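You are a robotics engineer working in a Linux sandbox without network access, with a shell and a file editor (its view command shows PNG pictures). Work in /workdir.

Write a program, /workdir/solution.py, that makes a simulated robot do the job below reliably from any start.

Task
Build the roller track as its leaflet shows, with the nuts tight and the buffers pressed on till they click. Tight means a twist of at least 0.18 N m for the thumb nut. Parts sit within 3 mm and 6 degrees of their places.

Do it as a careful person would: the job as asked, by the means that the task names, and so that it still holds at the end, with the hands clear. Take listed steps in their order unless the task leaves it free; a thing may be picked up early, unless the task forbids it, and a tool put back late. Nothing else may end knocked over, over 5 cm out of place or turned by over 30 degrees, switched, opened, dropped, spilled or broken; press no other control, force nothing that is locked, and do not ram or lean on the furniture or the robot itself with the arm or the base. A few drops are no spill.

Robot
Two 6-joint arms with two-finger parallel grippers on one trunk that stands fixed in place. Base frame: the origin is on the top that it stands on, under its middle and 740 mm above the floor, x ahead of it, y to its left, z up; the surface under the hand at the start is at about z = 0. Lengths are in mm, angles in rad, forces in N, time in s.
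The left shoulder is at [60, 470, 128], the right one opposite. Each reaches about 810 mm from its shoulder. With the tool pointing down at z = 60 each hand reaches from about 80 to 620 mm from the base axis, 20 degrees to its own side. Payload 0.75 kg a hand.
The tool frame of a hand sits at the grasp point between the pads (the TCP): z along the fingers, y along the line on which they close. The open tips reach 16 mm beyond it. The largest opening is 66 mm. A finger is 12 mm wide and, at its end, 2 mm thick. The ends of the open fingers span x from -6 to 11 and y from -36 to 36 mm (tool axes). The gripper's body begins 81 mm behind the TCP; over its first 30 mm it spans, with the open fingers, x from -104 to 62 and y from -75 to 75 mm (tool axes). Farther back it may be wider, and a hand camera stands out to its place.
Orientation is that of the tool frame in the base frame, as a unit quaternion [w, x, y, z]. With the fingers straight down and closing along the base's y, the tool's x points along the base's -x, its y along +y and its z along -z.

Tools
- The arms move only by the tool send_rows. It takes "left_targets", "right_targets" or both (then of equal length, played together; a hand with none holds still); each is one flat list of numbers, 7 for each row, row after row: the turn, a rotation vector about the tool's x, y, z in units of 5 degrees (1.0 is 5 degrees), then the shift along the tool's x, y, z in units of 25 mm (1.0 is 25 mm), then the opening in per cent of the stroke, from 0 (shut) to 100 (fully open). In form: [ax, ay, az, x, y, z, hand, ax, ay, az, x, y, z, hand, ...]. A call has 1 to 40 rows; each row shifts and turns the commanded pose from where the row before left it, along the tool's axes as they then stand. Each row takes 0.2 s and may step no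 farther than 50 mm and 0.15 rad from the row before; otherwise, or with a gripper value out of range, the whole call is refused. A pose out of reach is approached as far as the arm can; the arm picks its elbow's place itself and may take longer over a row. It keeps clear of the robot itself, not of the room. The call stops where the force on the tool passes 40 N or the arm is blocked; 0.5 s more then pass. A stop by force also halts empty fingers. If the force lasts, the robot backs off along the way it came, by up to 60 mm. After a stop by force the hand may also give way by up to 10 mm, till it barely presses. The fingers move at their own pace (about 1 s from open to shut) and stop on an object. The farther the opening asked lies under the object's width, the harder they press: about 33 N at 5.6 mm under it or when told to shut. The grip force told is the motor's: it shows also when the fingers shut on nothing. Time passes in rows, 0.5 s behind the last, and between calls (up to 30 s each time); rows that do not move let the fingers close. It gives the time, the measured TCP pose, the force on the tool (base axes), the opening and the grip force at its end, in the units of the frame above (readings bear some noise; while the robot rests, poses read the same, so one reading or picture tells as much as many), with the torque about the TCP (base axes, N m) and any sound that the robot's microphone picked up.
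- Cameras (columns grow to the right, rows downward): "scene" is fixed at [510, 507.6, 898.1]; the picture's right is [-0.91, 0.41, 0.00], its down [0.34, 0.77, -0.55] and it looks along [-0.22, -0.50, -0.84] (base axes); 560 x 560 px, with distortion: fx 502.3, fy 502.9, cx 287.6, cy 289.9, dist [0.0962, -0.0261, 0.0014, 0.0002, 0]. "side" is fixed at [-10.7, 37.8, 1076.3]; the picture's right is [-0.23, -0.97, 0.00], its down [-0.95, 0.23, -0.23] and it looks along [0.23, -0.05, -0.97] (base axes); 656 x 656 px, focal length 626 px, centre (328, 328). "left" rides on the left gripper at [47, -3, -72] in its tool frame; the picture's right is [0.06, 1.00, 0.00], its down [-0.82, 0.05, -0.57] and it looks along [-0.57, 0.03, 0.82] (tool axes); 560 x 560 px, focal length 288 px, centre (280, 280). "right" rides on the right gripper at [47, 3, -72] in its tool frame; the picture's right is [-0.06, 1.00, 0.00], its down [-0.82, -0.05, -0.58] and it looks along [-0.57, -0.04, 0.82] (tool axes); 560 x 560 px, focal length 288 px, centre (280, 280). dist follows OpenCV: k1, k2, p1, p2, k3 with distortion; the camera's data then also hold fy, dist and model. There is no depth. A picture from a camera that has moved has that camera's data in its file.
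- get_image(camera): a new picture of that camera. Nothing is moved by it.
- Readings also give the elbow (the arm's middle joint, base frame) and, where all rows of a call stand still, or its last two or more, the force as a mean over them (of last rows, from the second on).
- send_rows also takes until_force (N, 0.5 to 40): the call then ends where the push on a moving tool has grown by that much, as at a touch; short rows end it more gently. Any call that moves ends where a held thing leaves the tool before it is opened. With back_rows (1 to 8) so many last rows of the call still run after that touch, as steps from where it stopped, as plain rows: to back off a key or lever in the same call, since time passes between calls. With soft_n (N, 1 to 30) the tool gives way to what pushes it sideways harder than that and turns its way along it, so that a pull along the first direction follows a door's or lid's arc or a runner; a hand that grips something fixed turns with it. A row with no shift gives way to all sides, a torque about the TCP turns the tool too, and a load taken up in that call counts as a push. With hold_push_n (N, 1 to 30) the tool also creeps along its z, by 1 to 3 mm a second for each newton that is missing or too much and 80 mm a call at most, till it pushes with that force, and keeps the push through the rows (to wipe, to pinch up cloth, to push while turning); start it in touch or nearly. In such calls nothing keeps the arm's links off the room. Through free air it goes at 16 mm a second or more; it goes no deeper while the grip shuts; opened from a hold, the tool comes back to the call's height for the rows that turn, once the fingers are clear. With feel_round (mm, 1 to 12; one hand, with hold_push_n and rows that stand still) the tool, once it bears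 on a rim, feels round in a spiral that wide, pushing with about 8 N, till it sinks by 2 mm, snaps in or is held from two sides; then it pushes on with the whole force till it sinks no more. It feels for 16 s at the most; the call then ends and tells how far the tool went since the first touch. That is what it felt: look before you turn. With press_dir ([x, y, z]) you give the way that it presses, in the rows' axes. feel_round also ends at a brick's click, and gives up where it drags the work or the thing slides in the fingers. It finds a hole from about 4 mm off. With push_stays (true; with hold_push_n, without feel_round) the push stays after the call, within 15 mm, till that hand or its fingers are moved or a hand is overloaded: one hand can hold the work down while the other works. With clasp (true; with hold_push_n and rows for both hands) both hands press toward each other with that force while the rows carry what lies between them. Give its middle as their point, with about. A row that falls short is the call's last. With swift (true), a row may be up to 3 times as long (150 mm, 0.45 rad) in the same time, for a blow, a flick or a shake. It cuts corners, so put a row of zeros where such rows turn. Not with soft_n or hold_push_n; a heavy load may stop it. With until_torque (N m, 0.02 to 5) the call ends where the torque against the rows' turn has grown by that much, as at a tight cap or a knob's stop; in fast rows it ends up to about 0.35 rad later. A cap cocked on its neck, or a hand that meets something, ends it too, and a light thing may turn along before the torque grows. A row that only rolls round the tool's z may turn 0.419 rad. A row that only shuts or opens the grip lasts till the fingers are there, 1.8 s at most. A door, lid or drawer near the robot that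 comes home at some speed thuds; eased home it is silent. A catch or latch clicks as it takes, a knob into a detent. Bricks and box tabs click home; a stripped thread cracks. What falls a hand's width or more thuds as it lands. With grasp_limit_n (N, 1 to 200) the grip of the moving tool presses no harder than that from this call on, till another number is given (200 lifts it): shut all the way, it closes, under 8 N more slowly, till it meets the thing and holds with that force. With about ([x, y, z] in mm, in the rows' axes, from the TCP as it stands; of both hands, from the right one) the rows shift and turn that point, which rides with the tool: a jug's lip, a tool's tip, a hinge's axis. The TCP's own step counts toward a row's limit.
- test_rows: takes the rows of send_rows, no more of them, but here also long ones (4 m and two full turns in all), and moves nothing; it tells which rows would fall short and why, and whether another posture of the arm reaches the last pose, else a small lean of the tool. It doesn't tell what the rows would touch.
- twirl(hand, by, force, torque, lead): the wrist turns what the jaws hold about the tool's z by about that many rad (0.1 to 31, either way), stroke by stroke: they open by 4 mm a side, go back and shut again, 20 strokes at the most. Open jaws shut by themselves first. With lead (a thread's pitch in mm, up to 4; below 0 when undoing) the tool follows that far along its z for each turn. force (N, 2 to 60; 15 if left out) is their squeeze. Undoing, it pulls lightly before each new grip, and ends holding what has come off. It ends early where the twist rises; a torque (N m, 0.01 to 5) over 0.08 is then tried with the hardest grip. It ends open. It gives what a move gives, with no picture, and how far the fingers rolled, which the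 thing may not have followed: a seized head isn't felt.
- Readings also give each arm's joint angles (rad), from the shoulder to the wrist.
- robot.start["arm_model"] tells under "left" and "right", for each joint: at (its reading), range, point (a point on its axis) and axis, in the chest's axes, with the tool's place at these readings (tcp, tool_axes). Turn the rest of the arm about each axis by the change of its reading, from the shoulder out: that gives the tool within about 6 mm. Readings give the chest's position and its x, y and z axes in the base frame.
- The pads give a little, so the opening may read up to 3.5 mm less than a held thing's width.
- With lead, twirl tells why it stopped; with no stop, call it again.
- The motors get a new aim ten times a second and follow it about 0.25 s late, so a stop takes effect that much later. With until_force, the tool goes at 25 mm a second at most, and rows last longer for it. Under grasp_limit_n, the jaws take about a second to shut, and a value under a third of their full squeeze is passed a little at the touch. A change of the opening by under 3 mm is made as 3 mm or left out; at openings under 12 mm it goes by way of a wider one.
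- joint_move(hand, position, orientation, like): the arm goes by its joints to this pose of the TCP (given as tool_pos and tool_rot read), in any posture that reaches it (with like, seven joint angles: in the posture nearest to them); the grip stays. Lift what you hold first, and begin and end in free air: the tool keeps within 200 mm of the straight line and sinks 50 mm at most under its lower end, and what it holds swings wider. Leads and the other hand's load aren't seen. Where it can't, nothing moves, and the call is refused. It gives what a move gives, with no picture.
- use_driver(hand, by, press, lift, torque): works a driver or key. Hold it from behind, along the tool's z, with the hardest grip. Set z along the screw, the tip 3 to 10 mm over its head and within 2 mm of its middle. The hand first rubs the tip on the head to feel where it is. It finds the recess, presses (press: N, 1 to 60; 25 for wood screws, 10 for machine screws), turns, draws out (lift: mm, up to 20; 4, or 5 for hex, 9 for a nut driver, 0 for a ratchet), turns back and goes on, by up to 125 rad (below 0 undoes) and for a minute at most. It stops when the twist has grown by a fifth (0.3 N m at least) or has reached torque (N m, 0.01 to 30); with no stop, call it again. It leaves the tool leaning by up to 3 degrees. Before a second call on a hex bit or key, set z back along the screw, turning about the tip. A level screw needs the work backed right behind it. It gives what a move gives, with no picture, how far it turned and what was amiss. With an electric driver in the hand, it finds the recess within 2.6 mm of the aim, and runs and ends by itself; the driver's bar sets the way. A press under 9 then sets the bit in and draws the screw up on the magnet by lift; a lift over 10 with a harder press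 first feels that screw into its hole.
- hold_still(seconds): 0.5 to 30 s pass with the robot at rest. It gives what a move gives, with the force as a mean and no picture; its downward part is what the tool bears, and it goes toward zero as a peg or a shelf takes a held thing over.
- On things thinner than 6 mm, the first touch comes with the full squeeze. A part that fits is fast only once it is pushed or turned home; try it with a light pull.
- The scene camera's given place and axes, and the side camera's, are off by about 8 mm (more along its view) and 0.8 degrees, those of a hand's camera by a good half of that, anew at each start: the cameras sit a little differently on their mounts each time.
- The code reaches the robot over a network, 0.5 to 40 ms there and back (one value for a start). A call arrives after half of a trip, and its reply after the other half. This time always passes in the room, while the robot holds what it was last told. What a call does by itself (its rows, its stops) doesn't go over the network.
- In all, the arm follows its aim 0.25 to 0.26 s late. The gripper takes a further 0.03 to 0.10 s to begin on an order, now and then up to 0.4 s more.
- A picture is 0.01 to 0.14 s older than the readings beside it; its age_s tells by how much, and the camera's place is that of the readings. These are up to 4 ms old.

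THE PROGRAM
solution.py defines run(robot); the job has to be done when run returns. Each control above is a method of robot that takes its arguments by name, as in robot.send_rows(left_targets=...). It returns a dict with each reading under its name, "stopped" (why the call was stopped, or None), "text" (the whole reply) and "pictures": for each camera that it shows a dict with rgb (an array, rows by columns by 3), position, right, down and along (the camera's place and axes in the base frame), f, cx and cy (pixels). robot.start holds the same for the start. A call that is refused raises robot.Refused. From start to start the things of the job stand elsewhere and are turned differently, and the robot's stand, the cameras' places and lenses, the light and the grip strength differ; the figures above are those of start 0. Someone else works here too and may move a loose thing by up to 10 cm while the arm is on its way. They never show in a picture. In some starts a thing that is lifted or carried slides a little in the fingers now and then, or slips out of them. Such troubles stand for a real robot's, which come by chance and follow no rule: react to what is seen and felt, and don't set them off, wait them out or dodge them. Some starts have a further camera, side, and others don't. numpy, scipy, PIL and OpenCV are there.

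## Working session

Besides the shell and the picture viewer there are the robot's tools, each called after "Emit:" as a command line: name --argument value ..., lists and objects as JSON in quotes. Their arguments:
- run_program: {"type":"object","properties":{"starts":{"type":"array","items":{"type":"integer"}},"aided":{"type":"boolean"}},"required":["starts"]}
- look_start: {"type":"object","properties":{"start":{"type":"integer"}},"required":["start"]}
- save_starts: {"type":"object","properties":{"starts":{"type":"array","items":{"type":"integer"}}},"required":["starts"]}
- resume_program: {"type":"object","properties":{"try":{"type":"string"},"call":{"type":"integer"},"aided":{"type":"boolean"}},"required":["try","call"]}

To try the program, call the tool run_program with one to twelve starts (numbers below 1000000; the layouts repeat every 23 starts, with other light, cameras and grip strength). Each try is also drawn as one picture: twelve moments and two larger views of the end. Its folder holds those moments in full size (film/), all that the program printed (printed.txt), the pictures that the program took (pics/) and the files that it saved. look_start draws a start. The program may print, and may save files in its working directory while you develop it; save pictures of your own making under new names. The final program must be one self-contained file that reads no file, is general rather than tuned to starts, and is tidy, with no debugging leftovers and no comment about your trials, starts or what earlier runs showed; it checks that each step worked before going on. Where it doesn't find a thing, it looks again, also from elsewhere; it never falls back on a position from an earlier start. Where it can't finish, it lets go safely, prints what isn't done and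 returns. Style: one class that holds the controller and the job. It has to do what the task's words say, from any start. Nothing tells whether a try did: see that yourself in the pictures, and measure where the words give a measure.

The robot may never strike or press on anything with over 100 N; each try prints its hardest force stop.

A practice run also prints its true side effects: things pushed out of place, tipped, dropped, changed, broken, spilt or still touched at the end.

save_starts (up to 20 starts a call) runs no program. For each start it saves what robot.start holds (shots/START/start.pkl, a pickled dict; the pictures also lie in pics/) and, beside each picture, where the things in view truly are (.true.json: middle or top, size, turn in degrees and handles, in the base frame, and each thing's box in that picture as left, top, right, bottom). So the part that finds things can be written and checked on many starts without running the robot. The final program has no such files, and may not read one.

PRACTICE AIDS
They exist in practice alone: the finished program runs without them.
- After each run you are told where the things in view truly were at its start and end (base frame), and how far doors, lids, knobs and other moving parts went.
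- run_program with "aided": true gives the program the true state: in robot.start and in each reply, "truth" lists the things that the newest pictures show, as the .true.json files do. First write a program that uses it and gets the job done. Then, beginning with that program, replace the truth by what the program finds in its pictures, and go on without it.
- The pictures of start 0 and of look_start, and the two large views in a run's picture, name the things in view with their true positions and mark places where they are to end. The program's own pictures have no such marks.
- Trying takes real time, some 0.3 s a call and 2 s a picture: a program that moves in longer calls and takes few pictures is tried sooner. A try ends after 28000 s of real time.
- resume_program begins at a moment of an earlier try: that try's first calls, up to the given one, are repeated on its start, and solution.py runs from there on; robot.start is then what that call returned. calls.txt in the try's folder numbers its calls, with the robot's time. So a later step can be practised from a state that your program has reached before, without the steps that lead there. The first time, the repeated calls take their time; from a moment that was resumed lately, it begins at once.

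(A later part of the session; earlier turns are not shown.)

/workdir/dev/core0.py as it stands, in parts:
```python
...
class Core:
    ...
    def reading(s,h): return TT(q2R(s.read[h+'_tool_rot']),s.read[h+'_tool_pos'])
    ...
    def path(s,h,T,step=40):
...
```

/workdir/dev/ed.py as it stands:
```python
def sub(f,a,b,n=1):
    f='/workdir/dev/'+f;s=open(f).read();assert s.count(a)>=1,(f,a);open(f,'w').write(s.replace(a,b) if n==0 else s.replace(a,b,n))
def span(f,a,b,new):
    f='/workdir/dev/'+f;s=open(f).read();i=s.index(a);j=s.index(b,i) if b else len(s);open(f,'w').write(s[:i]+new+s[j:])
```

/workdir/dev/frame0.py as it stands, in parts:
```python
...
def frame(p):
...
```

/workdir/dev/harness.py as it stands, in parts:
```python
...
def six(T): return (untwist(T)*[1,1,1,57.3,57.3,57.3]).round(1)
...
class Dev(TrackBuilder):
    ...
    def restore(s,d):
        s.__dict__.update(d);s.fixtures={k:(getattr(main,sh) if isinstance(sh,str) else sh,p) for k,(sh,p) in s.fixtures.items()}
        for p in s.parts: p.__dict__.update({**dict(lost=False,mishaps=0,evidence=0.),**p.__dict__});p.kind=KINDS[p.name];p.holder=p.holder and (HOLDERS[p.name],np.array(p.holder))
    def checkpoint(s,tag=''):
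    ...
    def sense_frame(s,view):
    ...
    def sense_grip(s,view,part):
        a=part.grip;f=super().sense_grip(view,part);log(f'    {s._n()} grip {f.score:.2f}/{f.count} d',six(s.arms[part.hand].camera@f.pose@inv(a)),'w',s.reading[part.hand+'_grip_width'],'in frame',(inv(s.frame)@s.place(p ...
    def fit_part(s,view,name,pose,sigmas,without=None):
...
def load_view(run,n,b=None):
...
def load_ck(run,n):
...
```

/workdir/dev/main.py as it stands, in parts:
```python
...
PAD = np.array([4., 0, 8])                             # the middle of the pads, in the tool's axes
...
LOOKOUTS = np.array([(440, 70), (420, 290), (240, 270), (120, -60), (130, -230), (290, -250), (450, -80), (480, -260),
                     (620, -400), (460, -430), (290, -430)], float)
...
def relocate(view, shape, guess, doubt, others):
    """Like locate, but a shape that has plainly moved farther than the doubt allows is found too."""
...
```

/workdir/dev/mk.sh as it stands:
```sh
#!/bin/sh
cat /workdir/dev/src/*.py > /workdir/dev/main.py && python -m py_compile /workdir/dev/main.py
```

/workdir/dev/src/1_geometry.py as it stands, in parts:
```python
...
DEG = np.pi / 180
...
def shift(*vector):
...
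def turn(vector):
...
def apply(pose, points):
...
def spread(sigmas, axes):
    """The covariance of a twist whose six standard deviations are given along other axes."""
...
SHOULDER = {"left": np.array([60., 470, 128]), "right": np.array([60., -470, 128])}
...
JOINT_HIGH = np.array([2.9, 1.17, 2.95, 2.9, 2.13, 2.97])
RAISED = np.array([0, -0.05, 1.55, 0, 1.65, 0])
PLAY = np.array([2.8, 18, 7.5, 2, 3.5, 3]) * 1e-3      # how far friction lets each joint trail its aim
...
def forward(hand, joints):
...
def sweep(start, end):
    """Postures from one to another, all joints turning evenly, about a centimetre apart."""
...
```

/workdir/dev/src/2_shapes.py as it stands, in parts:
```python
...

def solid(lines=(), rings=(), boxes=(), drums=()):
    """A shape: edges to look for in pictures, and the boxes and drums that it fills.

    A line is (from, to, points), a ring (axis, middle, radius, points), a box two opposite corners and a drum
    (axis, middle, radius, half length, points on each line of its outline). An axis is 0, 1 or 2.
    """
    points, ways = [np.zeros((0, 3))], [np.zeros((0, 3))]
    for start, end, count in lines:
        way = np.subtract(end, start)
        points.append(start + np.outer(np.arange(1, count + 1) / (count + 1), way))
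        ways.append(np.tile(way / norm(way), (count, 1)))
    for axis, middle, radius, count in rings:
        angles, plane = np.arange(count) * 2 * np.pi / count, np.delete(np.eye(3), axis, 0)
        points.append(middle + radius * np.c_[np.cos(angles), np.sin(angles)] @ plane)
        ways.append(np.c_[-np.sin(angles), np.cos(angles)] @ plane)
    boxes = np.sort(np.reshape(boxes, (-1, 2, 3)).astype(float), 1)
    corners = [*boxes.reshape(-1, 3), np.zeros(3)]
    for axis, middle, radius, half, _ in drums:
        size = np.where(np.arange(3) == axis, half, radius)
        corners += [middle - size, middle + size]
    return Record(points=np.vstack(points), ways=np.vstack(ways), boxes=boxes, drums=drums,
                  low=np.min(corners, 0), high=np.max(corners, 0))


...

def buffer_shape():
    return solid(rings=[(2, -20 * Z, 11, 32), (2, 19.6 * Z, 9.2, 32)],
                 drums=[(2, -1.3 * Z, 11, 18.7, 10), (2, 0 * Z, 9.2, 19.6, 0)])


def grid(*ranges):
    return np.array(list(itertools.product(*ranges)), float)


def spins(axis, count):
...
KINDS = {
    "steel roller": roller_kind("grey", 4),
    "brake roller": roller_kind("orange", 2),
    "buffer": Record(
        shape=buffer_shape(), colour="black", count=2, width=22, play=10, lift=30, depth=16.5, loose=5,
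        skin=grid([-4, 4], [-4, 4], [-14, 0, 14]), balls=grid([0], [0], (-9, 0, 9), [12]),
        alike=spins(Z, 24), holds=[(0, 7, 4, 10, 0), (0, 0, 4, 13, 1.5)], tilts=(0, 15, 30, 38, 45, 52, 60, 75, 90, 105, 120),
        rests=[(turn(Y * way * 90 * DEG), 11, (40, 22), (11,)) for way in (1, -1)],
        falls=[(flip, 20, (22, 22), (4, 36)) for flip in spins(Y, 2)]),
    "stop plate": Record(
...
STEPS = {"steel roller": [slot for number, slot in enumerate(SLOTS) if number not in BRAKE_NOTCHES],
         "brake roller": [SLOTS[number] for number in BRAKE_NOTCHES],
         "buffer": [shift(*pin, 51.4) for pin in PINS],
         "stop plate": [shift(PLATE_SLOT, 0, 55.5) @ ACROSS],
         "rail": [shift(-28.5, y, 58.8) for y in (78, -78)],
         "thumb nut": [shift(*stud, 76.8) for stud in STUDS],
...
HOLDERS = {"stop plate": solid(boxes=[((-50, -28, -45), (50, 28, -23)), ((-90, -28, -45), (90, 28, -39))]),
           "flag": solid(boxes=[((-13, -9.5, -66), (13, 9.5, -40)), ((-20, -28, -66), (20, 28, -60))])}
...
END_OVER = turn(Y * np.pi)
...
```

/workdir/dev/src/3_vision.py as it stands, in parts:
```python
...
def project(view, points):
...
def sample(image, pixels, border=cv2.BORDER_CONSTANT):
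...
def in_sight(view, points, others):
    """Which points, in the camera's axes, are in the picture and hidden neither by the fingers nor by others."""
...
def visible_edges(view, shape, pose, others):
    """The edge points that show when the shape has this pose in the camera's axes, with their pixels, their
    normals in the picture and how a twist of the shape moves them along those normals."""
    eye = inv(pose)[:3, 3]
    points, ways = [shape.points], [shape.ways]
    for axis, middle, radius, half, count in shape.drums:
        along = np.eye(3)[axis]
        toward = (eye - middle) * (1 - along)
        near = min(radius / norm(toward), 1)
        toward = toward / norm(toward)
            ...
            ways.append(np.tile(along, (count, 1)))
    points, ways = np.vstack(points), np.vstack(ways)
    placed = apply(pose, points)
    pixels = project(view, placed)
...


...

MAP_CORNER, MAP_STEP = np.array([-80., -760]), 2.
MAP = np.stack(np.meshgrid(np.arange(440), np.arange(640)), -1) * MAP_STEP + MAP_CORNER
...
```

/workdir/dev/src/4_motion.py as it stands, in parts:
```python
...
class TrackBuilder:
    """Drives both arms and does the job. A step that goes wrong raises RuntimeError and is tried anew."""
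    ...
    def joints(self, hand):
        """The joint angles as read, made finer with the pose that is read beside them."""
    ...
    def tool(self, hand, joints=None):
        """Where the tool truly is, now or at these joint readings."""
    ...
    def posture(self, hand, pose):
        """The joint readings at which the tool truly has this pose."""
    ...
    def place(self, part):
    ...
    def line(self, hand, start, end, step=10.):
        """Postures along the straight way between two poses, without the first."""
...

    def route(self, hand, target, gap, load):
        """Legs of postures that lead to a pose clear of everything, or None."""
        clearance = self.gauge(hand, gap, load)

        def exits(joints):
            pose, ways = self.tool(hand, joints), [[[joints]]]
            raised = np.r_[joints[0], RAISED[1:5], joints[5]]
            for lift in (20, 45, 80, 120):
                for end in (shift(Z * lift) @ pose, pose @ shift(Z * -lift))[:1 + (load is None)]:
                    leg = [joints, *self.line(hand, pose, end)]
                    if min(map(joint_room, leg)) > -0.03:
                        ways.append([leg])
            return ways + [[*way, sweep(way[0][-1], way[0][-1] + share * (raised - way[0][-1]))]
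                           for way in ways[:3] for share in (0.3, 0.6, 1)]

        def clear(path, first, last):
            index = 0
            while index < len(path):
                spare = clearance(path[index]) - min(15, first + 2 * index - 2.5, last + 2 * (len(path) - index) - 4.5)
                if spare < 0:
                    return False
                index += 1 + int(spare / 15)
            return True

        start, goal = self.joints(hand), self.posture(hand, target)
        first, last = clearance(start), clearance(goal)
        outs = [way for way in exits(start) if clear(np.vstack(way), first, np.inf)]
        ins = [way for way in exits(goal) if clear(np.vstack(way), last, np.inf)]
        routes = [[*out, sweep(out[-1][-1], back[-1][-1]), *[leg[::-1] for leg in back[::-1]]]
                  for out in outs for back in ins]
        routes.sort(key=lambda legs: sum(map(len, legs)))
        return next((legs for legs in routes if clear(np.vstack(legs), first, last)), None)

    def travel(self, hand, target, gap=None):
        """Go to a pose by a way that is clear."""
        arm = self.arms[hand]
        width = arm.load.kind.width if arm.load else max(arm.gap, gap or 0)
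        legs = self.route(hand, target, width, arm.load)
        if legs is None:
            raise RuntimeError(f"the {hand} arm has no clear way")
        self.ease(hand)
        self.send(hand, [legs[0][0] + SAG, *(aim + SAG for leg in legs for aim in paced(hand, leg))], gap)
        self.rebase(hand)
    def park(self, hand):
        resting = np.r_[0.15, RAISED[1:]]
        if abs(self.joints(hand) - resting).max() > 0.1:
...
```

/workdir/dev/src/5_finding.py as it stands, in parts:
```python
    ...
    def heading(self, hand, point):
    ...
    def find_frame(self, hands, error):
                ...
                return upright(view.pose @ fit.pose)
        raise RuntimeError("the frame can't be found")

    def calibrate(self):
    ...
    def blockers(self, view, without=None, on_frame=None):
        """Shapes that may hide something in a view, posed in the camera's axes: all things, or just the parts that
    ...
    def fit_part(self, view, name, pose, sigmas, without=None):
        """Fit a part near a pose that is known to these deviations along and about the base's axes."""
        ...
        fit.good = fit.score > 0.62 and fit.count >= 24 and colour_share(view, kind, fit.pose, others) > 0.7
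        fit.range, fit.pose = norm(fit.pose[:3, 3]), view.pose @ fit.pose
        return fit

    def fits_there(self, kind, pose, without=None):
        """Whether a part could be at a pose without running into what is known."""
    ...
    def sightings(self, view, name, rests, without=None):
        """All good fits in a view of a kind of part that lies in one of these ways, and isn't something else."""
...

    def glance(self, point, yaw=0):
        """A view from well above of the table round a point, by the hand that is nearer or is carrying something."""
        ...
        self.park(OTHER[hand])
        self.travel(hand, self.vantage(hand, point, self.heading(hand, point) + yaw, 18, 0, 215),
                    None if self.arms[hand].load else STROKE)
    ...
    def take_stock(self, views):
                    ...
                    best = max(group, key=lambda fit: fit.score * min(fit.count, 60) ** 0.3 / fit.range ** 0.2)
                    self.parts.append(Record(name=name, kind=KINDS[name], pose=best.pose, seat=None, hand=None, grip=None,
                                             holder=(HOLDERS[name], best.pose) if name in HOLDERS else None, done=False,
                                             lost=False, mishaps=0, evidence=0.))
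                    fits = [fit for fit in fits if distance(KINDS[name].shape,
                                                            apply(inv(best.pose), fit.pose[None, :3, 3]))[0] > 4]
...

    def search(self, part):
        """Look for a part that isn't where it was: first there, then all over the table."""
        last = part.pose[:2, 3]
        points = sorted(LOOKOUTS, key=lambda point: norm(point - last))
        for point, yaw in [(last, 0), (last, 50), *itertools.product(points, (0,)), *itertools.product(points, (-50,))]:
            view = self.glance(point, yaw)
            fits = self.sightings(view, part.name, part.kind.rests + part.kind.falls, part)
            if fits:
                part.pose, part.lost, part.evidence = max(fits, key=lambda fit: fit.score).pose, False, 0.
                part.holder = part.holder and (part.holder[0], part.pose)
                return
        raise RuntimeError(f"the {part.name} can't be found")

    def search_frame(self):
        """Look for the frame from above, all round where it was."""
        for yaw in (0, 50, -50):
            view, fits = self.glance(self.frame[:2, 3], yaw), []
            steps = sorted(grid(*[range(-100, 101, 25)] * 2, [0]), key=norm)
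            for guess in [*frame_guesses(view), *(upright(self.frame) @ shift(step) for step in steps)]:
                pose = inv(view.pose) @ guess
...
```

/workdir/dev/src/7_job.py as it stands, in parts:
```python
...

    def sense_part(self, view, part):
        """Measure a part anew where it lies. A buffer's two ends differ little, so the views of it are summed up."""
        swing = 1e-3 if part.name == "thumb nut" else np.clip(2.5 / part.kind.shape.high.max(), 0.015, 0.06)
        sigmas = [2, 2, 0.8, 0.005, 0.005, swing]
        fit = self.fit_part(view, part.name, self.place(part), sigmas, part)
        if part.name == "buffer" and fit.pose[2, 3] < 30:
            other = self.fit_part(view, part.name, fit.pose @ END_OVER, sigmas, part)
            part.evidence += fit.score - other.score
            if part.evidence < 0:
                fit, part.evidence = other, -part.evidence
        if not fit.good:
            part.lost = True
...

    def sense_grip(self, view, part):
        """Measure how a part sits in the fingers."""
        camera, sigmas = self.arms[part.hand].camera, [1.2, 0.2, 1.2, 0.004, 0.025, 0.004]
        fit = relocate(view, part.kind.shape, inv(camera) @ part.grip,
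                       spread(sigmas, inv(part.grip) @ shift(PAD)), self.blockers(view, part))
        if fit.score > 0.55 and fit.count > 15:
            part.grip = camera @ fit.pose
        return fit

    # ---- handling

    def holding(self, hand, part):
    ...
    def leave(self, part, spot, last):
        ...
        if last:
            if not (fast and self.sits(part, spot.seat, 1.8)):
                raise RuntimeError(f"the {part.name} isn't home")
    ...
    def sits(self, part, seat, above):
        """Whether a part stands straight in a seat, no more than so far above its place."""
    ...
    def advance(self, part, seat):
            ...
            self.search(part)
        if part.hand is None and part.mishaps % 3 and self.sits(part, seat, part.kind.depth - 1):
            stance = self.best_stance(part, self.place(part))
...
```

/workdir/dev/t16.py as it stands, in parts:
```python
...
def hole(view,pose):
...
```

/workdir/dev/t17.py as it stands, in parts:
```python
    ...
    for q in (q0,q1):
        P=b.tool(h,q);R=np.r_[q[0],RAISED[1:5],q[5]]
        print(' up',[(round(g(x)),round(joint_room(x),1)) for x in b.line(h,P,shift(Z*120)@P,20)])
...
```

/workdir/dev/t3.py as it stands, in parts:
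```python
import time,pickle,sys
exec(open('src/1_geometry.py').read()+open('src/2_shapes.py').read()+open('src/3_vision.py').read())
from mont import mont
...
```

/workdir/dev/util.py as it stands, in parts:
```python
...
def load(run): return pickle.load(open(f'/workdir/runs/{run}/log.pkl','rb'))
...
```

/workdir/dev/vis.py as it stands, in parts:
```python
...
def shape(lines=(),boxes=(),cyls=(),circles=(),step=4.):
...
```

```bash
cd /workdir/dev && export OMP_NUM_THREADS=1 && python3 - <<'E'
from ed import *
sub('src/3_vision.py',"MAP_CORNER, MAP_STEP =",'''def hole_evidence(view, pose, others):
    """How plainly a view shows that a buffer at this pose has its hole in the end where it should be, from -1 to 1."""
    eye = inv(pose)[:3, 3]
    face, circle = 20 * np.sign(eye[2]) * Z, np.array([spin[:3, 0] for spin in spins(Z, 16)])
    points = apply(pose, [circle * radius + face for radius in (1, 2.2, 6, 7.2)]).reshape(-1, 3)
    if not in_sight(view, points, others).all():
        return 0.
    middle, rim = sample(view.image, project(view, points).reshape(2, -1, 2)).sum(2).mean(1) + 0.02
    slant, span = abs(eye[2] - face[2]) / norm(eye - face), norm(eye - face)
    return (np.clip((0.7 - middle / rim) / 0.25, -1, 1) * -np.sign(eye[2]) * np.clip((slant - 0.3) / 0.3, 0, 1)
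            * min(1, 250 / span) ** 2)


MAP_CORNER, MAP_STEP =''')
f='src/5_finding.py'
sub(f,"        fit.range, fit.pose =","        fit.evidence = hole_evidence(view, fit.pose, others) if name == \"buffer\" else 0.\n        fit.range, fit.pose =")
span(f,"                    self.parts.append(Record(name=name","                    fits = [fit for fit in fits if dist",'''                    part = Record(name=name, kind=KINDS[name], pose=best.pose, seat=None, hand=None, grip=None,
                                  holder=(HOLDERS[name], best.pose) if name in HOLDERS else None,
                                  done=False, lost=False, mishaps=0, evidence=0.)
                    self.weigh(part, group)
                    self.parts.append(part)
''')
sub(f,"    def fits_there(",'''    def weigh(self, part, fits):
        """Add up what fits tell about a buffer's two ends, and turn it round if they speak for that."""
        part.evidence += sum(fit.evidence * (fit.pose[:3, 2] @ part.pose[:3, 2]) for fit in fits)
        if part.evidence < 0:
            part.pose, part.evidence = part.pose @ END_OVER, -part.evidence

    def fits_there(''')
sub(f,'''    def glance(self, point, yaw=0):''','''    def glance(self, point, yaw=0, pitch=18, away=215):''')
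sub(f,"self.heading(hand, point) + yaw, 18, 0, 215)","self.heading(hand, point) + yaw, pitch, 0, away)")
sub(f,"    def search_frame(",'''    def find_hole(self, part):
        """Look at a buffer from several sides, till it is plain which end has the hole."""
        point = part.pose[:3, 3]
        ahead = point - min(SHOULDER.values(), key=lambda shoulder: norm(point - shoulder))
        along = (np.arctan2(*part.pose[1::-1, 2]) - np.arctan2(*ahead[1::-1])) / DEG
        for yaw in sorted((along + np.array([0, 180, 30, 210, -30, 150]) + 180) % 360 - 180, key=abs)[::2]:
            if part.evidence < 0.7:
                self.sense_part(self.glance(point, yaw, -8, 150), part)

    def search_frame(''')
sub('src/2_shapes.py',"rests=[(turn(Y * way * 90 * DEG), 11, (40, 22), (11,)) for way in (1, -1)],\n        falls=[(flip, 20, (22, 22), (4, 36)) for flip in spins(Y, 2)]),","rests=[(turn(Y * 90 * DEG), 11, (40, 22), (11,))], falls=[(np.eye(4), 20, (22, 22), (4, 36))]),")
j='src/7_job.py'
span(j,"    def sense_part(","    def sense_grip(",'''    def sense_part(self, view, part):
        """Measure a part anew where it lies."""
        swing = 1e-3 if part.name == "thumb nut" else np.clip(2.5 / part.kind.shape.high.max(), 0.015, 0.06)
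        fit = self.fit_part(view, part.name, self.place(part), [2, 2, 0.8, 0.005, 0.005, swing], part)
        if not fit.good:
            part.lost = True
            raise RuntimeError(f"the {part.name} isn't where it was")
        part.pose, part.seat = fit.pose, None
        self.weigh(part, [fit])

''')
sub(j,"        if part.hand is None and part.mishaps % 3","        if part.name == \"buffer\" and part.hand is None:\n            self.find_hole(part)\n        if part.hand is None and part.mishaps % 3")
m='src/4_motion.py'
span(m,"    def route(self","    def travel(",'''    def route(self, hand, target, gap, load):
        """Legs of postures that lead to a pose clear of everything, with a wide margin if that can be had."""
        gauge = self.gauge(hand, gap, load)
        clearance = functools.lru_cache(None)(lambda joints: gauge(np.array(joints)))

        def exits(joints):
            pose, ways = self.tool(hand, joints), [[[joints]]]
            for lift in (20, 45, 80, 120):
                for end in (shift(Z * lift) @ pose, pose @ shift(Z * -lift))[:1 + (load is None)]:
                    leg = [joints, *self.line(hand, pose, end)]
                    if min(map(joint_room, leg)) > -0.03:
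                        ways.append([leg])
            return ways + [[*way, sweep(way[0][-1], way[0][-1] + share * (np.r_[joints[0], high, joints[5]] - way[0][-1]))]
                           for way in ways[:3] for high, share in ((RAISED, 0.3), (RAISED, 0.6), (RAISED, 1), (TUCKED, 1))]

        def clear(path, first, last):
            index = 0
            while index < len(path):
                spare = clearance(tuple(path[index])) - min(margin, first + margin / 7 * index - 2.5,
                                                            last + margin / 7 * (len(path) - 1 - index) - 2.5)
                if spare < 0:
                    return False
                index += 1 + int(spare / 15)
            return True

        start, goal = self.joints(hand), self.posture(hand, target)
        first, last = gauge(start), gauge(goal)
        for margin in (15, 9, 4):
            outs = [way for way in exits(start) if clear(np.vstack(way), first, np.inf)]
            ins = [way for way in exits(goal) if clear(np.vstack(way), last, np.inf)]
            routes = [[*out, sweep(out[-1][-1], back[-1][-1]), *[leg[::-1] for leg in back[::-1]]]
                      for out in outs for back in ins]
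            for legs in sorted(routes, key=lambda legs: sum(map(len, legs))):
                if clear(np.vstack(legs), first, last):
                    return legs
        raise RuntimeError(f"the {hand} arm has no clear way")

''')
sub(m,'''        if legs is None:
            raise RuntimeError(f"the {hand} arm has no clear way")
''','')
sub(m,"np.r_[0.15, RAISED[1:]]","np.r_[0.15, RAISED, 0]")
sub('src/1_geometry.py',"RAISED = np.array([0, -0.05, 1.55, 0, 1.65, 0])","RAISED, TUCKED = np.array([-0.05, 1.55, 0, 1.65]), np.array([-0.5, 1.8, 0, 1.8])     # joints 2 to 5, hand high up")
E
sh mk.sh; python3 t17.py | grep -v -e up -e raise; python3 - <<'E'
from harness import *
print(forward('right',np.r_[0,RAISED,0])[:3,3],forward('right',np.r_[0,TUCKED,0])[:3,3])
b=load_ck('010_start7',331);p=[p for p in b.parts if p.name=='buffer' and not p.done][0]
for n in (334,339,343,346,350):
    v,_=load_view('014_start7',n,b);f=TrackBuilder.fit_part(b,v,'buffer',p.pose,[2,2,.8,.005,.005,.06],p);print(n,f.score,f.evidence)
E
grep -n "RAISED" src/*
```

```text
plan 9.77550983428955
[ 0.51 -0.14  2.44  0.71  1.27 -2.33] [ 1.91  0.44  1.83 -0.46  1.66  2.76] 39.83670392519602 14.831791847043505 [ 164.06 -266.24   90.2 ] [-0.54  0.44 -0.71] [ 0.61 -0.49 -0.62]
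[ 402.   -470.    252.13] [ 265.76 -470.    300.52]
334 0.7533982778440653 1.0
339 0.8848648309706795 1.0
343 0.7759677823284795 1.0
346 0.7863284223048493 1.0
350 0.8819809467335915 0.0
src/1_geometry.py:89:RAISED, TUCKED = np.array([-0.05, 1.55, 0, 1.65]), np.array([-0.5, 1.8, 0, 1.8])     # joints 2 to 5, hand high up
src/4_motion.py:184:                           for way in ways[:3] for high, share in ((RAISED, 0.3), (RAISED, 0.6), (RAISED, 1), (TUCKED, 1))]
src/4_motion.py:218:        resting = np.r_[0.15, RAISED, 0]Traceback (most recent call last):
  File "/workdir/dev/t17.py", line 11, in <module>
    print(' raise',[round(g(x)) for x in sweep(q,R)])
                                         ~~~~~^^^^^
  File "/workdir/dev/main.py", line 179, in sweep
    return np.linspace(start, end, int(norm((end - start) * (550, 550, 400, 200, 200, 150)) / 10) + 2)
                                             ~~~~^~~~~~~
ValueError: operands could not be broadcast together with shapes (5,) (6,) 
```

```bash
cd /workdir/dev && export OMP_NUM_THREADS=1 && sed -i 's/RAISED\[1:5\]/RAISED/' t17.py && python3 t17.py | grep -v -e up -e raise
```

```text
plan 10.043731212615967
[ 0.51 -0.14  2.44  0.71  1.27 -2.33] [ 1.91  0.44  1.83 -0.46  1.66  2.76] 39.83670392519602 14.831791847043505 [ 164.06 -266.24   90.2 ] [-0.54  0.44 -0.71] [ 0.61 -0.49 -0.62]
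True 7.798881530761719
plan 10.185901641845703
[ 1.88  0.26  1.84 -0.38  1.59 -0.46] [ 0.6  -0.07  2.52  0.8   1.15 -2.37] 14.989352680244224 24.069691489520842 [  40.36 -168.36   93.87] [ 0.48 -0.38 -0.79] [-0.56  0.44 -0.7 ]
True 0.5746006965637207
```

Emit:
resume_program --try "010_start7" --call 331 --aided true

```text
start 7: the program ran to its end; ended at 1600 s after 611 calls; force stops 0; side effects: none; picture: runs/015_start7/film.png
truly, at the start (base frame, mm): track frame middle [293.0, -76.0, 38.0], turned -88.0 degrees; steel roller middle [176.0, 272.0, 22.0], turned -8.0 degrees; steel roller middle [263.0, 260.0, 22.0], turned -8.0 degrees; brake roller middle [133.0, 278.0, 22.0], turned -8.0 degrees; steel roller middle [351.0, 247.0, 22.0], turned -8.0 degrees; steel roller middle [220.0, 266.0, 22.0], turned -8.0 degrees; brake roller middle [307.0, 253.0, 22.0], turned -8.0 degrees; guide rail middle [428.0, -42.0, 9.0], turned -92.0 degrees; guide rail middle [476.0, -38.0, 9.0], turned 91.0 degrees; stop plate middle [438.0, -334.0, 45.0], turned -94.0 degrees; route flag middle [430.0, -441.0, 66.0], turned -94.0 degrees; rubber buffer middle [100.0, -220.0, 11.0], turned -119.0 degrees; thumb nut middle [145.0, -73.0, 9.0], turned -151.0 degrees; thumb nut middle [300.0, -493.0, 9.0], turned 54.0 degrees; rubber buffer middle [242.0, -328.0, 11.0], turned 152.0 degrees; thumb nut middle [340.0, -343.0, 9.0], turned 0.0 degrees
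truly, at the end (base frame, mm): track frame middle [293.0, -76.0, 38.0], turned -88.0 degrees; steel roller middle [288.0, 67.0, 43.0], turned 92.0 degrees; steel roller middle [292.0, -71.0, 43.0], turned -88.0 degrees; brake roller middle [291.0, -25.0, 43.0], turned -88.0 degrees; steel roller middle [294.0, -116.0, 44.0], turned -88.0 degrees; steel roller middle [288.0, 21.0, 43.0], turned -88.0 degrees; brake roller middle [296.0, -163.0, 43.0], turned 92.0 degrees; guide rail middle [428.0, -42.0, 9.0], turned -92.0 degrees; guide rail middle [476.0, -38.0, 9.0], turned 91.0 degrees; stop plate middle [438.0, -334.0, 45.0], turned -94.0 degrees; route flag middle [430.0, -441.0, 66.0], turned -94.0 degrees; rubber buffer middle [330.0, -206.0, 52.0], turned -87.0 degrees; thumb nut middle [145.0, -73.0, 9.0], turned -151.0 degrees; thumb nut middle [300.0, -493.0, 9.0], turned 54.0 degrees; rubber buffer middle [266.0, -209.0, 52.0], turned -60.0 degrees; thumb nut middle [340.0, -343.0, 9.0], turned 0.0 degrees
trying again: the buffer isn't home
trying again: the buffer isn't where it was
trying again: the buffer can't be found
trying again: the buffer can't be found
trying again: the buffer can't be found
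trying again: the buffer can't be found
trying again: the buffer can't be found
trying again: the buffer can't be found
trying again: the buffer can't be found
trying again: the buffer can't be found
trying again: the buffer can't be found
trying again: the buffer can't be found
failed
```

```bash
cd /workdir && cut -c1-220 runs/015_start7/log.txt | head -60
```

```text
    [334] part 0.86/70 True d [ 0.3  0.5 -0.7 -0.1 -0.1 -1.9]
    [336] part 0.88/65 True d [ 0.6 -1.1 -0.4 -0.  -0.   0.5]
== checkpoint 336 t=438.9 real=9 cpu=2 buffer
  plan buffer at [ 100. -220.   10.] right cost 5.1 tilt 45 direct
    [338] part 0.77/69 True d [-0.5  0.7  0.6  0.   0.1  0.7]
    [339] settle 1x miss [ 0.1 -0.6 -0.5] rot [-0.1  0.2  0.3] F [0.5, -0.6, 1.0]
    [340] part 0.76/67 True d [ 0.5 -0.4  0.6  0.1  0.2 -0. ]
    [342] settle 2x miss [-0.2  0.6  0.7] rot [ 0.1 -0.1 -0.2] F [0.4, -0.4, 2.9]
    [347] grip 0.75/33 d [ 0.1  0.1  0.2 -0.  -0.1 -0. ] w 18.6 in frame [130.7  33.9  90.3]
    [347] frame 0.87/206 d [ 0.1  0.2  0.1  0.   0.  -0.1]
    [348] settle 1x miss [ 0.8 -0.3  0.8] rot [-0.  -0.   0.1] F [1.6, 0.1, 2.1]
    [349] grip 0.78/34 d [ 0.9 -0.1 -1.5  0.   0.2  0. ] w 20.5 in frame [131.7  31.1  76.9]
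    [349] frame 0.87/188 d [-0.1  0.1  0.2  0.1  0.1 -0. ]
    [357] settle 8x miss [-0.6  0.3  0.8] rot [-0.2 -0.6  0. ] F [-0.1, 0.1, 0.8]
    [359] grip 0.79/38 d [ 0.8 -0.1 -1.1  0.1 -2.7  0.1] w 20.9 in frame [130.7  33.3  69.5]
    [359] frame 0.89/172 d [ 0.  -0.  -0.2 -0.  -0.   0. ]
    [361] grip 0.74/45 d [ 0.9 -0.  -0.4  0.1 -3.2  0.1] w 20.9 in frame [130.9  32.1  60.8]
    [361] frame 0.89/161 d [-0.1  0.   0.1 -0.   0.   0. ]
  [363] send_rows {}   ['heard: snap']
    [363] press True F [-7.4, -8.7, 19.6] h 3.2
    [363] home True F [-7.4, -8.7, 19.6] h 3.2
    [367] frame 0.84/275 d [ 0.1  0.  -0.1  0.1 -0.1 -0. ]
    [367] part 0.74/69 True d [ 0.1 -0.8 -0.1  0.  -0.1 -0.3]
    [367] SITS buffer False [1.1 0.1 3. ]
  !! mishap [367] RuntimeError: the buffer isn't home ['mount:1505', 'advance:1495', 'leave:1454']
    [368] SITS buffer True [1.1 0.1 3. ]
    [371] part 0.66/69 True d [ 0.1  1.5 -1.7 -2.2  0.4  0.1]
    [373] settle 2x miss [-0.4 -0.1  1.6] rot [-0.  -0.2  0.1] F [0.4, 0.1, 1.1]
    [374] part 0.62/68 True d [-0.4  0.1 -0.2  0.1  0.  -0.2]
    [375] settle 1x miss [-0.2 -0.1 -1.5] rot [-0.2  0.   0.1] F [0.1, 0.7, 2.3]
    [376] press True F [0.1, -0.5, 1.9] h 0.7
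    [376] home True F [0.1, -0.5, 1.9] h 0.7
    [380] frame 0.87/167 d [0.  0.2 0.2 0.  0.  0. ]
    [380] part 0.59/63 False d [ 0.5  0.3  0.5  0.   0.  -0.1]
  !! mishap [380] RuntimeError: the buffer isn't where it was ['mount:1505', 'advance:1488', 'leave:1451', 'sense_part:1291']
    [388] part 0.00/0 False d [ 0. -0. -0. -0.  0.  0.]
    [390] part 0.49/17 False d [ 2.2  0.9  0.  -0.   0.   0. ]
    [392] part 0.73/21 False d [ 0.8 -4.1 -0.1 -0.  -0.   0.5]
    [394] part 0.00/0 False d [-0.  0.  0.  0. -0.  0.]
    [394] part 0.49/20 False d [-2.5  1.9 -0.  -0.  -0.  -0. ]
    [394] part 0.42/27 False d [-3.  -2.6 -0.1  0.  -0.   0. ]
    [398] part 0.49/13 False d [ 2.1  6.7  0.  -0.   0.   0.1]
    [415] part 0.38/19 False d [ 0.9 -0.1  0.   0.  -0.  -0.3]
    [415] part 0.49/12 False d [ 3.6  6.3  0.1 -0.  -0.  -1.7]
    [415] part 0.00/0 False d [-0. -0. -0. -0.  0.  0.]
    [417] part 0.49/15 False d [-11.8   5.3  -0.5   0.1  -0.   -0.2]
    [425] part 0.65/26 False d [-9.1 -6.8  0.1  0.  -0.1 30.2]
    [430] part 0.56/20 False d [ 1.1  2.7 -0.  -0.   0.  -0. ]
    [430] part 0.53/15 False d [ 4.   0.9 -0.1 -0.   0.   0. ]
    [433] part 0.00/0 False d [-0. -0. -0.  0.  0.  0.]
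    [438] part 0.00/0 False d [-0. -0. -0.  0.  0.  0.]
  !! mishap [438] RuntimeError: the buffer can't be found ['mount:1505', 'advance:1481', 'search:1149']
    [443] part 0.39/42 False d [ 2.   2.6  0.1 -0.  -0.  -0. ]
    [445] part 0.00/0 False d [-0. -0. -0. -0.  0.  0.]
    [447] part 0.47/29 False d [-4.  -4.1 -0.   0.  -0.  -1.1]
    [449] part 0.70/18 False d [ 2.2 -2.4 -0.1  0.  -0.   1.5]
    [449] part 0.65/19 False d [-35.   -7.1   1.   -0.   -0.  -24.3]
    [451] part 0.00/0 False d [ 0. -0. -0. -0. -0. -0.]
    [451] part 0.54/15 False d [-4.1 -1.1 -0.1  0.  -0.   0. ]
    [455] part 0.50/13 False d [-3.   1.8 -0.  -0.  -0.  -0. ]
```

```bash
cd /workdir/dev && export OMP_NUM_THREADS=1 && K=2.2 C=170,130,410,400 python3 show.py 015_start7 349 361 367 371 374 380
```

```text
(no output)
```

View /tmp/a.png

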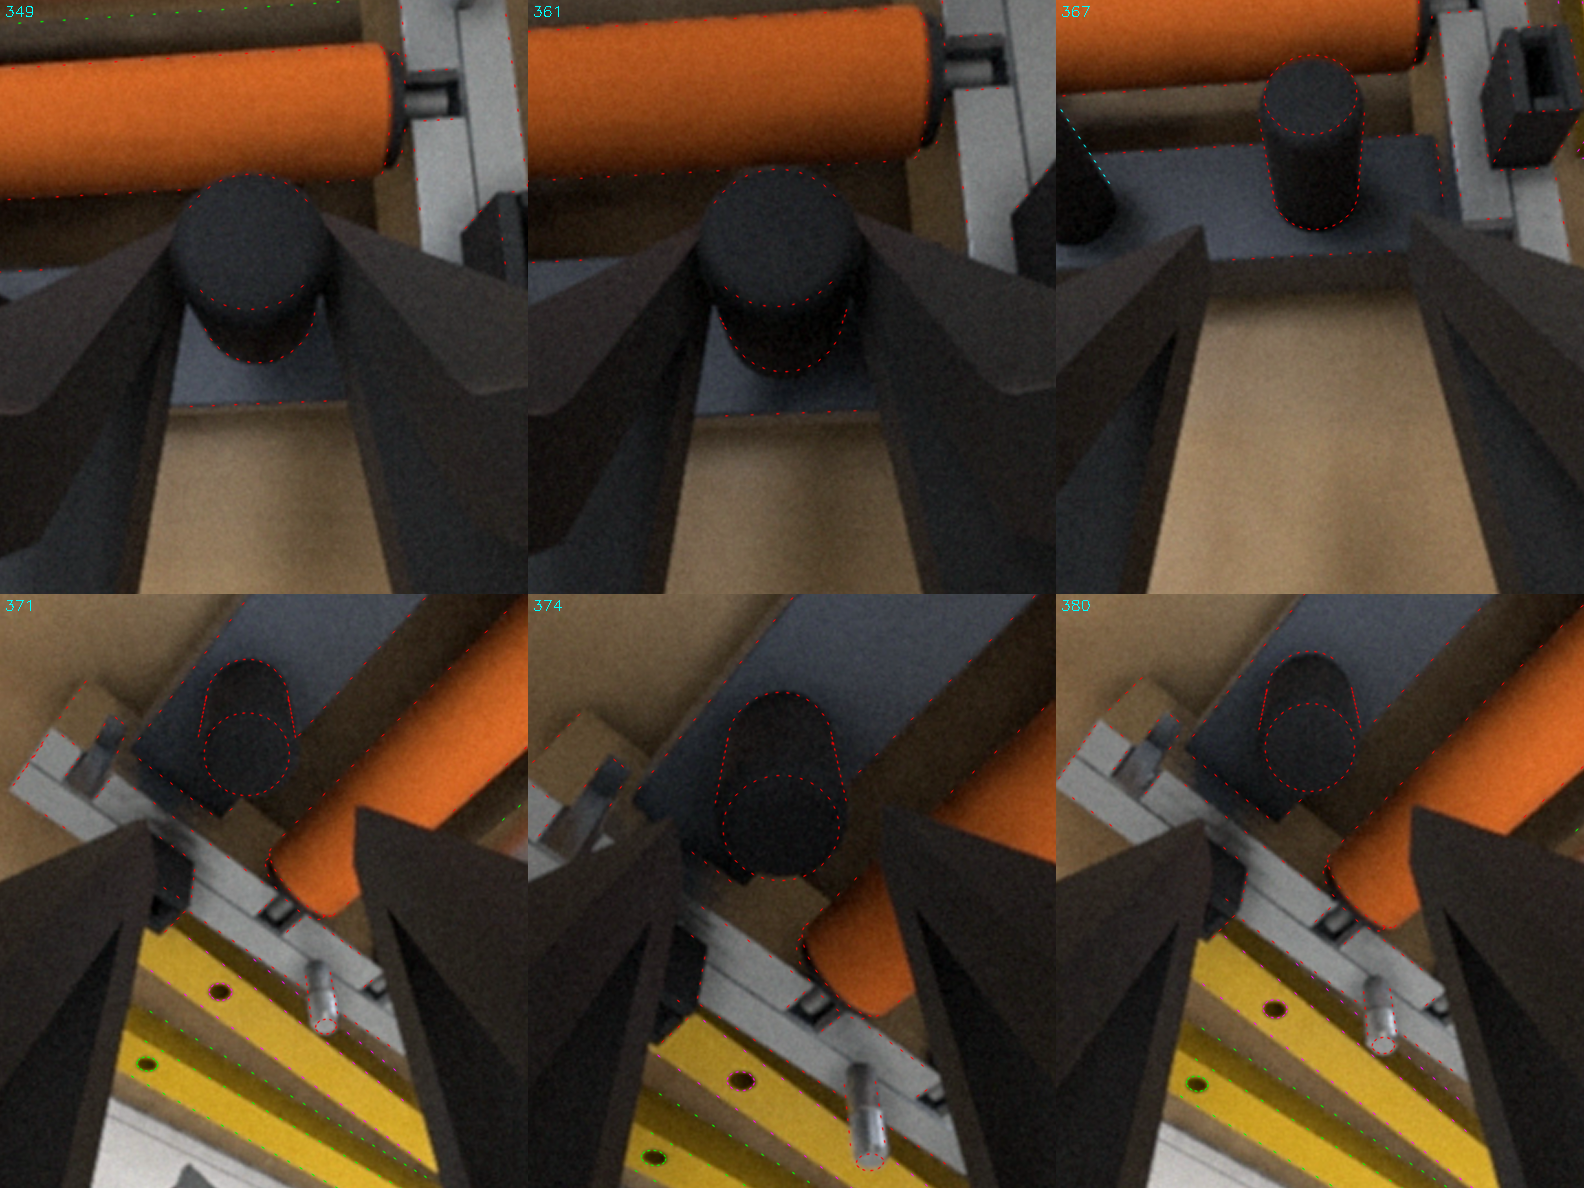

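```bash
cd /workdir/dev && export OMP_NUM_THREADS=1 && python3 - <<'E'
from ed import *
s='src/2_shapes.py'
sub(s,"def solid(lines=(), rings=(), boxes=(), drums=()):","def solid(lines=(), rings=(), boxes=(), drums=(), fillet=None):")
sub(s,"An axis is 0, 1 or 2.\n","An axis is 0, 1 or 2.\n    A fillet (height and radius of its middle line, own radius, points) rounds the top of a drum about z.\n")
sub(s,"boxes=boxes, drums=drums,","boxes=boxes, drums=drums, fillet=fillet,")
span(s,"def buffer_shape","def grid(",'''def buffer_shape():
    return solid(rings=[(2, -20 * Z, 11, 32)], drums=[(2, -1.25 * Z, 11, 18.75, 10), (2, 0 * Z, 8.5, 20, 0)],
                 fillet=(17.5, 8.5, 2.5, 40))


''')
sub('src/3_vision.py',"    points, ways = np.vstack(points), np.vstack(ways)\n    placed",'''    if shape.fillet:
        height, radius, rounding, count = shape.fillet
        out = np.array([spin[:3, 0] for spin in spins(Z, count)])
        slope = np.arctan((radius - out @ eye) / (eye[2] - height))
        out, slope = out[slope > 0], slope[slope > 0, None]
        points.append(out * (radius + rounding * np.cos(slope)) + Z * (height + rounding * np.sin(slope)))
        ways.append(np.cross(Z, out))
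    points, ways = np.vstack(points), np.vstack(ways)
    placed''')
sub('harness.py',"        for p in s.parts: p.__dict__","        for sh,_ in s.fixtures.values(): sh.__dict__.setdefault('fillet',None)\n        for p in s.parts: p.__dict__")
E
sh mk.sh; cat > t18.py <<'E'
from harness import *
V=[load_view(r,n) for r,ns in(('014_start7',(334,339,343,346,350)),('015_start7',(334,336,338,340))) for n in ns]
S=[load_view('015_start7',n) for n in (367,371,374,380)];G=[load_view('015_start7',n) for n in (347,349,359,361)]
P0=load_ck('015_start7',336);P0=[p for p in P0.parts if p.name=='buffer' and not p.done][0].pose
for f,L,R in((2,20,11),(2.5,20,11),(3,20,11),(4,20,11),(3,20,10.8),(3,19.6,11)):
    KINDS['buffer'].shape=solid(rings=[(2,-L*Z,R,32)],drums=[(2,-f/2*Z,R,L-f/2,10),(2,0*Z,R-f,L,0)],fillet=(L-f,R-f,f,40))
    o=[]
    for v,b in V:
        p=[p for p in b.parts if p.name=='buffer' and not p.done][0];ft=TrackBuilder.fit_part(b,v,'buffer',P0,[2,2,2,.005,.005,.06],p);o.append((ft.score,ft.pose[2,3]))
    print(f,L,R,np.mean(o,0),np.array(o)[:,1].round(1),end=' | ')
    for v,b in S:
        p=[p for p in b.parts if p.name=='buffer' and not p.done][0];TrackBuilder.sense_frame(b,v);P=b.frame@STEPS['buffer'][0];ft=TrackBuilder.fit_part(b,v,'buffer',P,[2,2,2,.005,.005,.06],p);print(f'{ft.score:.2f}',(inv(P)@ft.pose)[:3,3].round(1),end='')
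    print()
    for v,b in G:
        p=[p for p in b.parts if p.hand][0];g=p.grip=G[0][1].arms['right'].load.grip if v is not G[0][0] else p.grip;ft=TrackBuilder.sense_grip(b,v,p);print(f'   {ft.score:.2f}/{ft.count}',p.grip[:3,3].round(1),(inv(b.frame)@b.place(p))[:3,3].round(1),end='');p.grip=g
    print()
E
python3 t18.py
```

```text
2 20 11 [0.94 8.85] [ 9.6  8.7  9.5 10.1  7.6  7.6  6.8  9.3 10.4] | 0.91 [-1.   0.1 -1.3]0.72 [-0.7  0.5 -2.1]0.76 [-1.3  1.4 -3.2]0.72 [-0.5  0.5 -1.1]
   0.84/27 [-6.4 -0.2 22.3] [128.7  33.8  81.9]   0.90/27 [-2.5 -0.1 15.2] [131.8  31.   74.5]   0.94/33 [-3.1 -0.1 15.2] [130.3  33.3  65.8]   0.73/37 [-2.  -0.2 12.9] [131.2  32.1  59.1]
2.5 20 11 [0.94 9.08] [ 9.7  9.   9.6 10.1  8.2  8.   7.3  9.4 10.4] | 0.91 [-1.   0.1 -0.9]0.72 [-0.7  0.5 -1.8]0.72 [-0.2  0.4 -0.7]0.72 [-0.5  0.5 -0.6]
   0.85/27 [-6.1 -0.2 22. ] [128.7  33.8  82.3]   0.92/27 [-2.5 -0.  15.2] [131.7  31.1  74.5]   0.95/35 [-2.9 -0.2 15.1] [130.2  33.3  66. ]   0.75/37 [-1.8 -0.2 12.8] [131.1  32.1  59.2]
3 20 11 [0.94 9.32] [ 9.9  9.2  9.7 10.2  8.8  8.4  7.8  9.6 10.5] | 0.91 [-1.   0.1 -0.6]0.72 [-0.9  0.6 -1.8]0.72 [-0.2  0.5 -0.5]0.72 [-0.5  0.5 -0.4]
   0.84/27 [-5.9 -0.2 21.8] [128.7  33.8  82.6]   0.92/27 [-2.3 -0.  15.1] [131.7  31.1  74.7]   0.95/35 [-2.7 -0.2 15.1] [130.2  33.3  66.1]   0.79/28 [-1.4  0.1 16.5] [128.1  32.4  57.1]
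4 20 11 [0.94 9.79] [10.1  9.6 10.  10.3  9.9  9.   8.8  9.8 10.6] | 0.91 [-1.1  0.1 -0. ]0.73 [-1.   0.7 -1.4]0.72 [-0.4  0.7 -0.1]0.72 [-0.6  0.7  0. ]
   0.86/30 [-5.5 -0.2 21.6] [128.6  33.8  83. ]   0.92/27 [-2. -0. 15.] [131.6  31.1  75. ]   0.95/37 [-2.3 -0.2 14.7] [130.1  33.3  66.7]   0.78/28 [-1.   0.1 16.2] [128.1  32.4  57.5]
3 20 10.8 [ 0.95 10.14] [10.7 10.2 10.5 10.8  9.7  9.3  8.7 10.4 11.1] | 0.91 [-0.2  0.1  0.6]0.78 [-0.4  0.2 -0.4]0.73 [-0.4  0.5 -0.3]0.73 [-0.3  0.3  1. ]
   0.88/32 [-5.8 -0.2 21.6] [128.8  33.7  82.9]   0.94/27 [-2.1 -0.  14.7] [131.8  31.1  75.1]   0.92/33 [-1.8 -0.1 13.4] [130.7  33.3  67.9]   0.77/29 [-1.   0.1 15.7] [128.4  32.4  57.9]
3 19.6 11 [0.93 9.95] [10.2  9.6 10.  10.3 10.5  9.5  9.   9.9 10.6] | 0.91 [-1.1  0.1 -0.3]0.73 [-0.9  0.7 -1.6]0.72 [-0.6  0.8 -0.8]0.73 [-0.6  0.6 -0.2]
   0.84/29 [-5.6 -0.1 21.4] [128.8  33.8  83.1]   0.92/27 [-2.2 -0.  15.1] [131.6  31.1  74.8]   0.95/37 [-2.6 -0.2 15. ] [130.1  33.3  66.3]   0.84/38 [-3.2 -0.3 16.1] [129.6  32.   56. ]
```

```bash
cd /workdir/dev && export OMP_NUM_THREADS=1 && python3 - <<'E'
from ed import *
span('src/2_shapes.py',"def buffer_shape","def grid(",'''def buffer_shape():
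    return solid(rings=[(2, -19.9 * Z, 10.7, 32)], drums=[(2, -1.7 * Z, 10.7, 18.2, 10), (2, 0 * Z, 7.3, 19.9, 0)],
                 fillet=(16.5, 7.3, 3.4, 40))


''')
E
sh mk.sh; K=2.2 C=170,130,410,400 python3 show.py 015_start7 340 347 349
```

```text
(no output)
```

View /tmp/a.png

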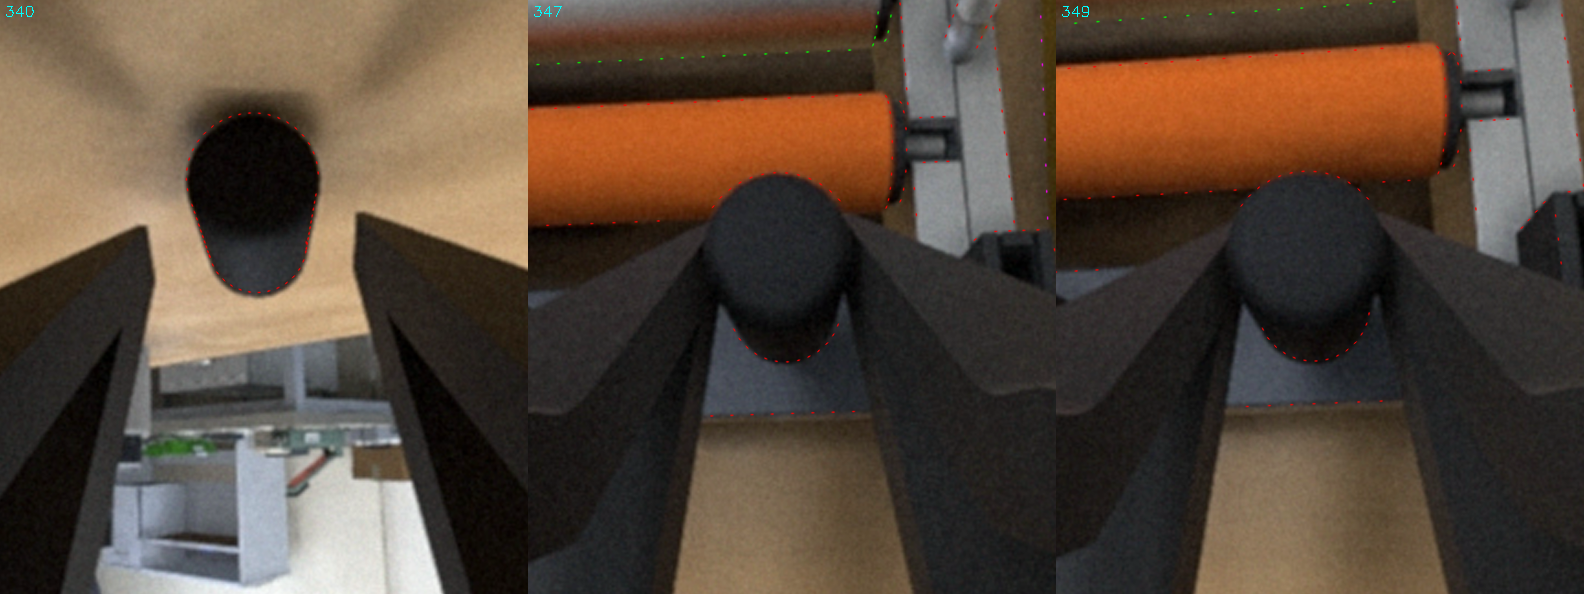

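```bash
cd /workdir/dev && export OMP_NUM_THREADS=1 && python3 - <<'E'
from ed import *
j='src/7_job.py'
span(j,"    def sense_grip(","    # ---- handling",'''    def sense_grip(self, view, part):
        """Measure how a part sits in the fingers, which squash a rubber buffer a little."""
        squash = min(1, (self.reading[part.hand + "_grip_width"] + 1.3) / part.kind.width) if part.name == "buffer" else 1
        seen = inv(self.arms[part.hand].camera) @ np.diag([1, squash, 1, 1])
        doubt = spread([1.2, 0.2, 1.2, 0.004, 0.025, 0.004], inv(part.grip) @ shift(PAD))
        fit = relocate(view, part.kind.shape, seen @ part.grip, doubt, self.blockers(view, part))
        if fit.score > 0.55 and fit.count > 15:
            part.grip = inv(seen) @ fit.pose
        return fit

''')
sub(j,"self.sits(part, spot.seat, 1.8)","self.sits(part, spot.seat, 2.3)")
f='src/5_finding.py'
span(f,"    def search(self","    def find_hole(",'''    def search(self, part):
        """Look for a part that isn't where it was: first there, then all over the table."""
        last = part.pose[:2, 3]
        points = sorted(LOOKOUTS, key=lambda point: norm(point - last))
        for point, yaw in [(last, 0), (last, 50), *((point, yaw) for yaw in (0, -50) for point in points)]:
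            view = self.glance(point, yaw)
            fits = self.sightings(view, part.name, part.kind.rests + part.kind.falls, part)
            if point is last:
                fits.append(self.fit_part(view, part.name, part.pose, [2, 2, 2, 0.03, 0.03, 0.03], part))
            best = max((fit for fit in fits if fit.good), key=lambda fit: fit.score, default=None)
            if best:
                part.pose, part.lost, part.evidence = best.pose, False, 0.
                self.weigh(part, [best])
                if part.holder and abs(best.pose[2, 3] - part.holder[1][2, 3]) < 4:
                    part.holder = part.holder[0], best.pose
                return
        raise LookupError(f"the {part.name} can't be found")

''')
sub(f,'''                    return
        raise RuntimeError("the frame can't be found")''','''                    return
        raise LookupError("the frame can't be found")''')
sub('harness.py',"six(s.arms[part.hand].camera@f.pose@inv(a))","six(part.grip@inv(a))")
E
sh mk.sh; cat > t18.py <<'E'
from harness import *
G=[load_view('015_start7',n) for n in (347,349,359,361)]
for v,b in G:
    p=[p for p in b.parts if p.hand][0];ft=TrackBuilder.sense_grip(b,v,p);print(f'   {ft.score:.2f}/{ft.count}',p.grip[:3,3].round(1),(inv(b.frame)@b.place(p))[:3,3].round(1))
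E
python3 t18.py; echo '["015_start7", 336]' > resume.json
```

```text
   0.96/27 [-1.8 -0.  14.4] [131.2  33.8  90.7]
   0.94/27 [-1.3  0.  13.5] [132.1  31.1  76.5]
   0.91/31 [-1.  -0.1 12.2] [131.1  33.3  69.3]
   0.85/39 [-2.1 -0.3 14. ] [130.4  32.   58.3]
```

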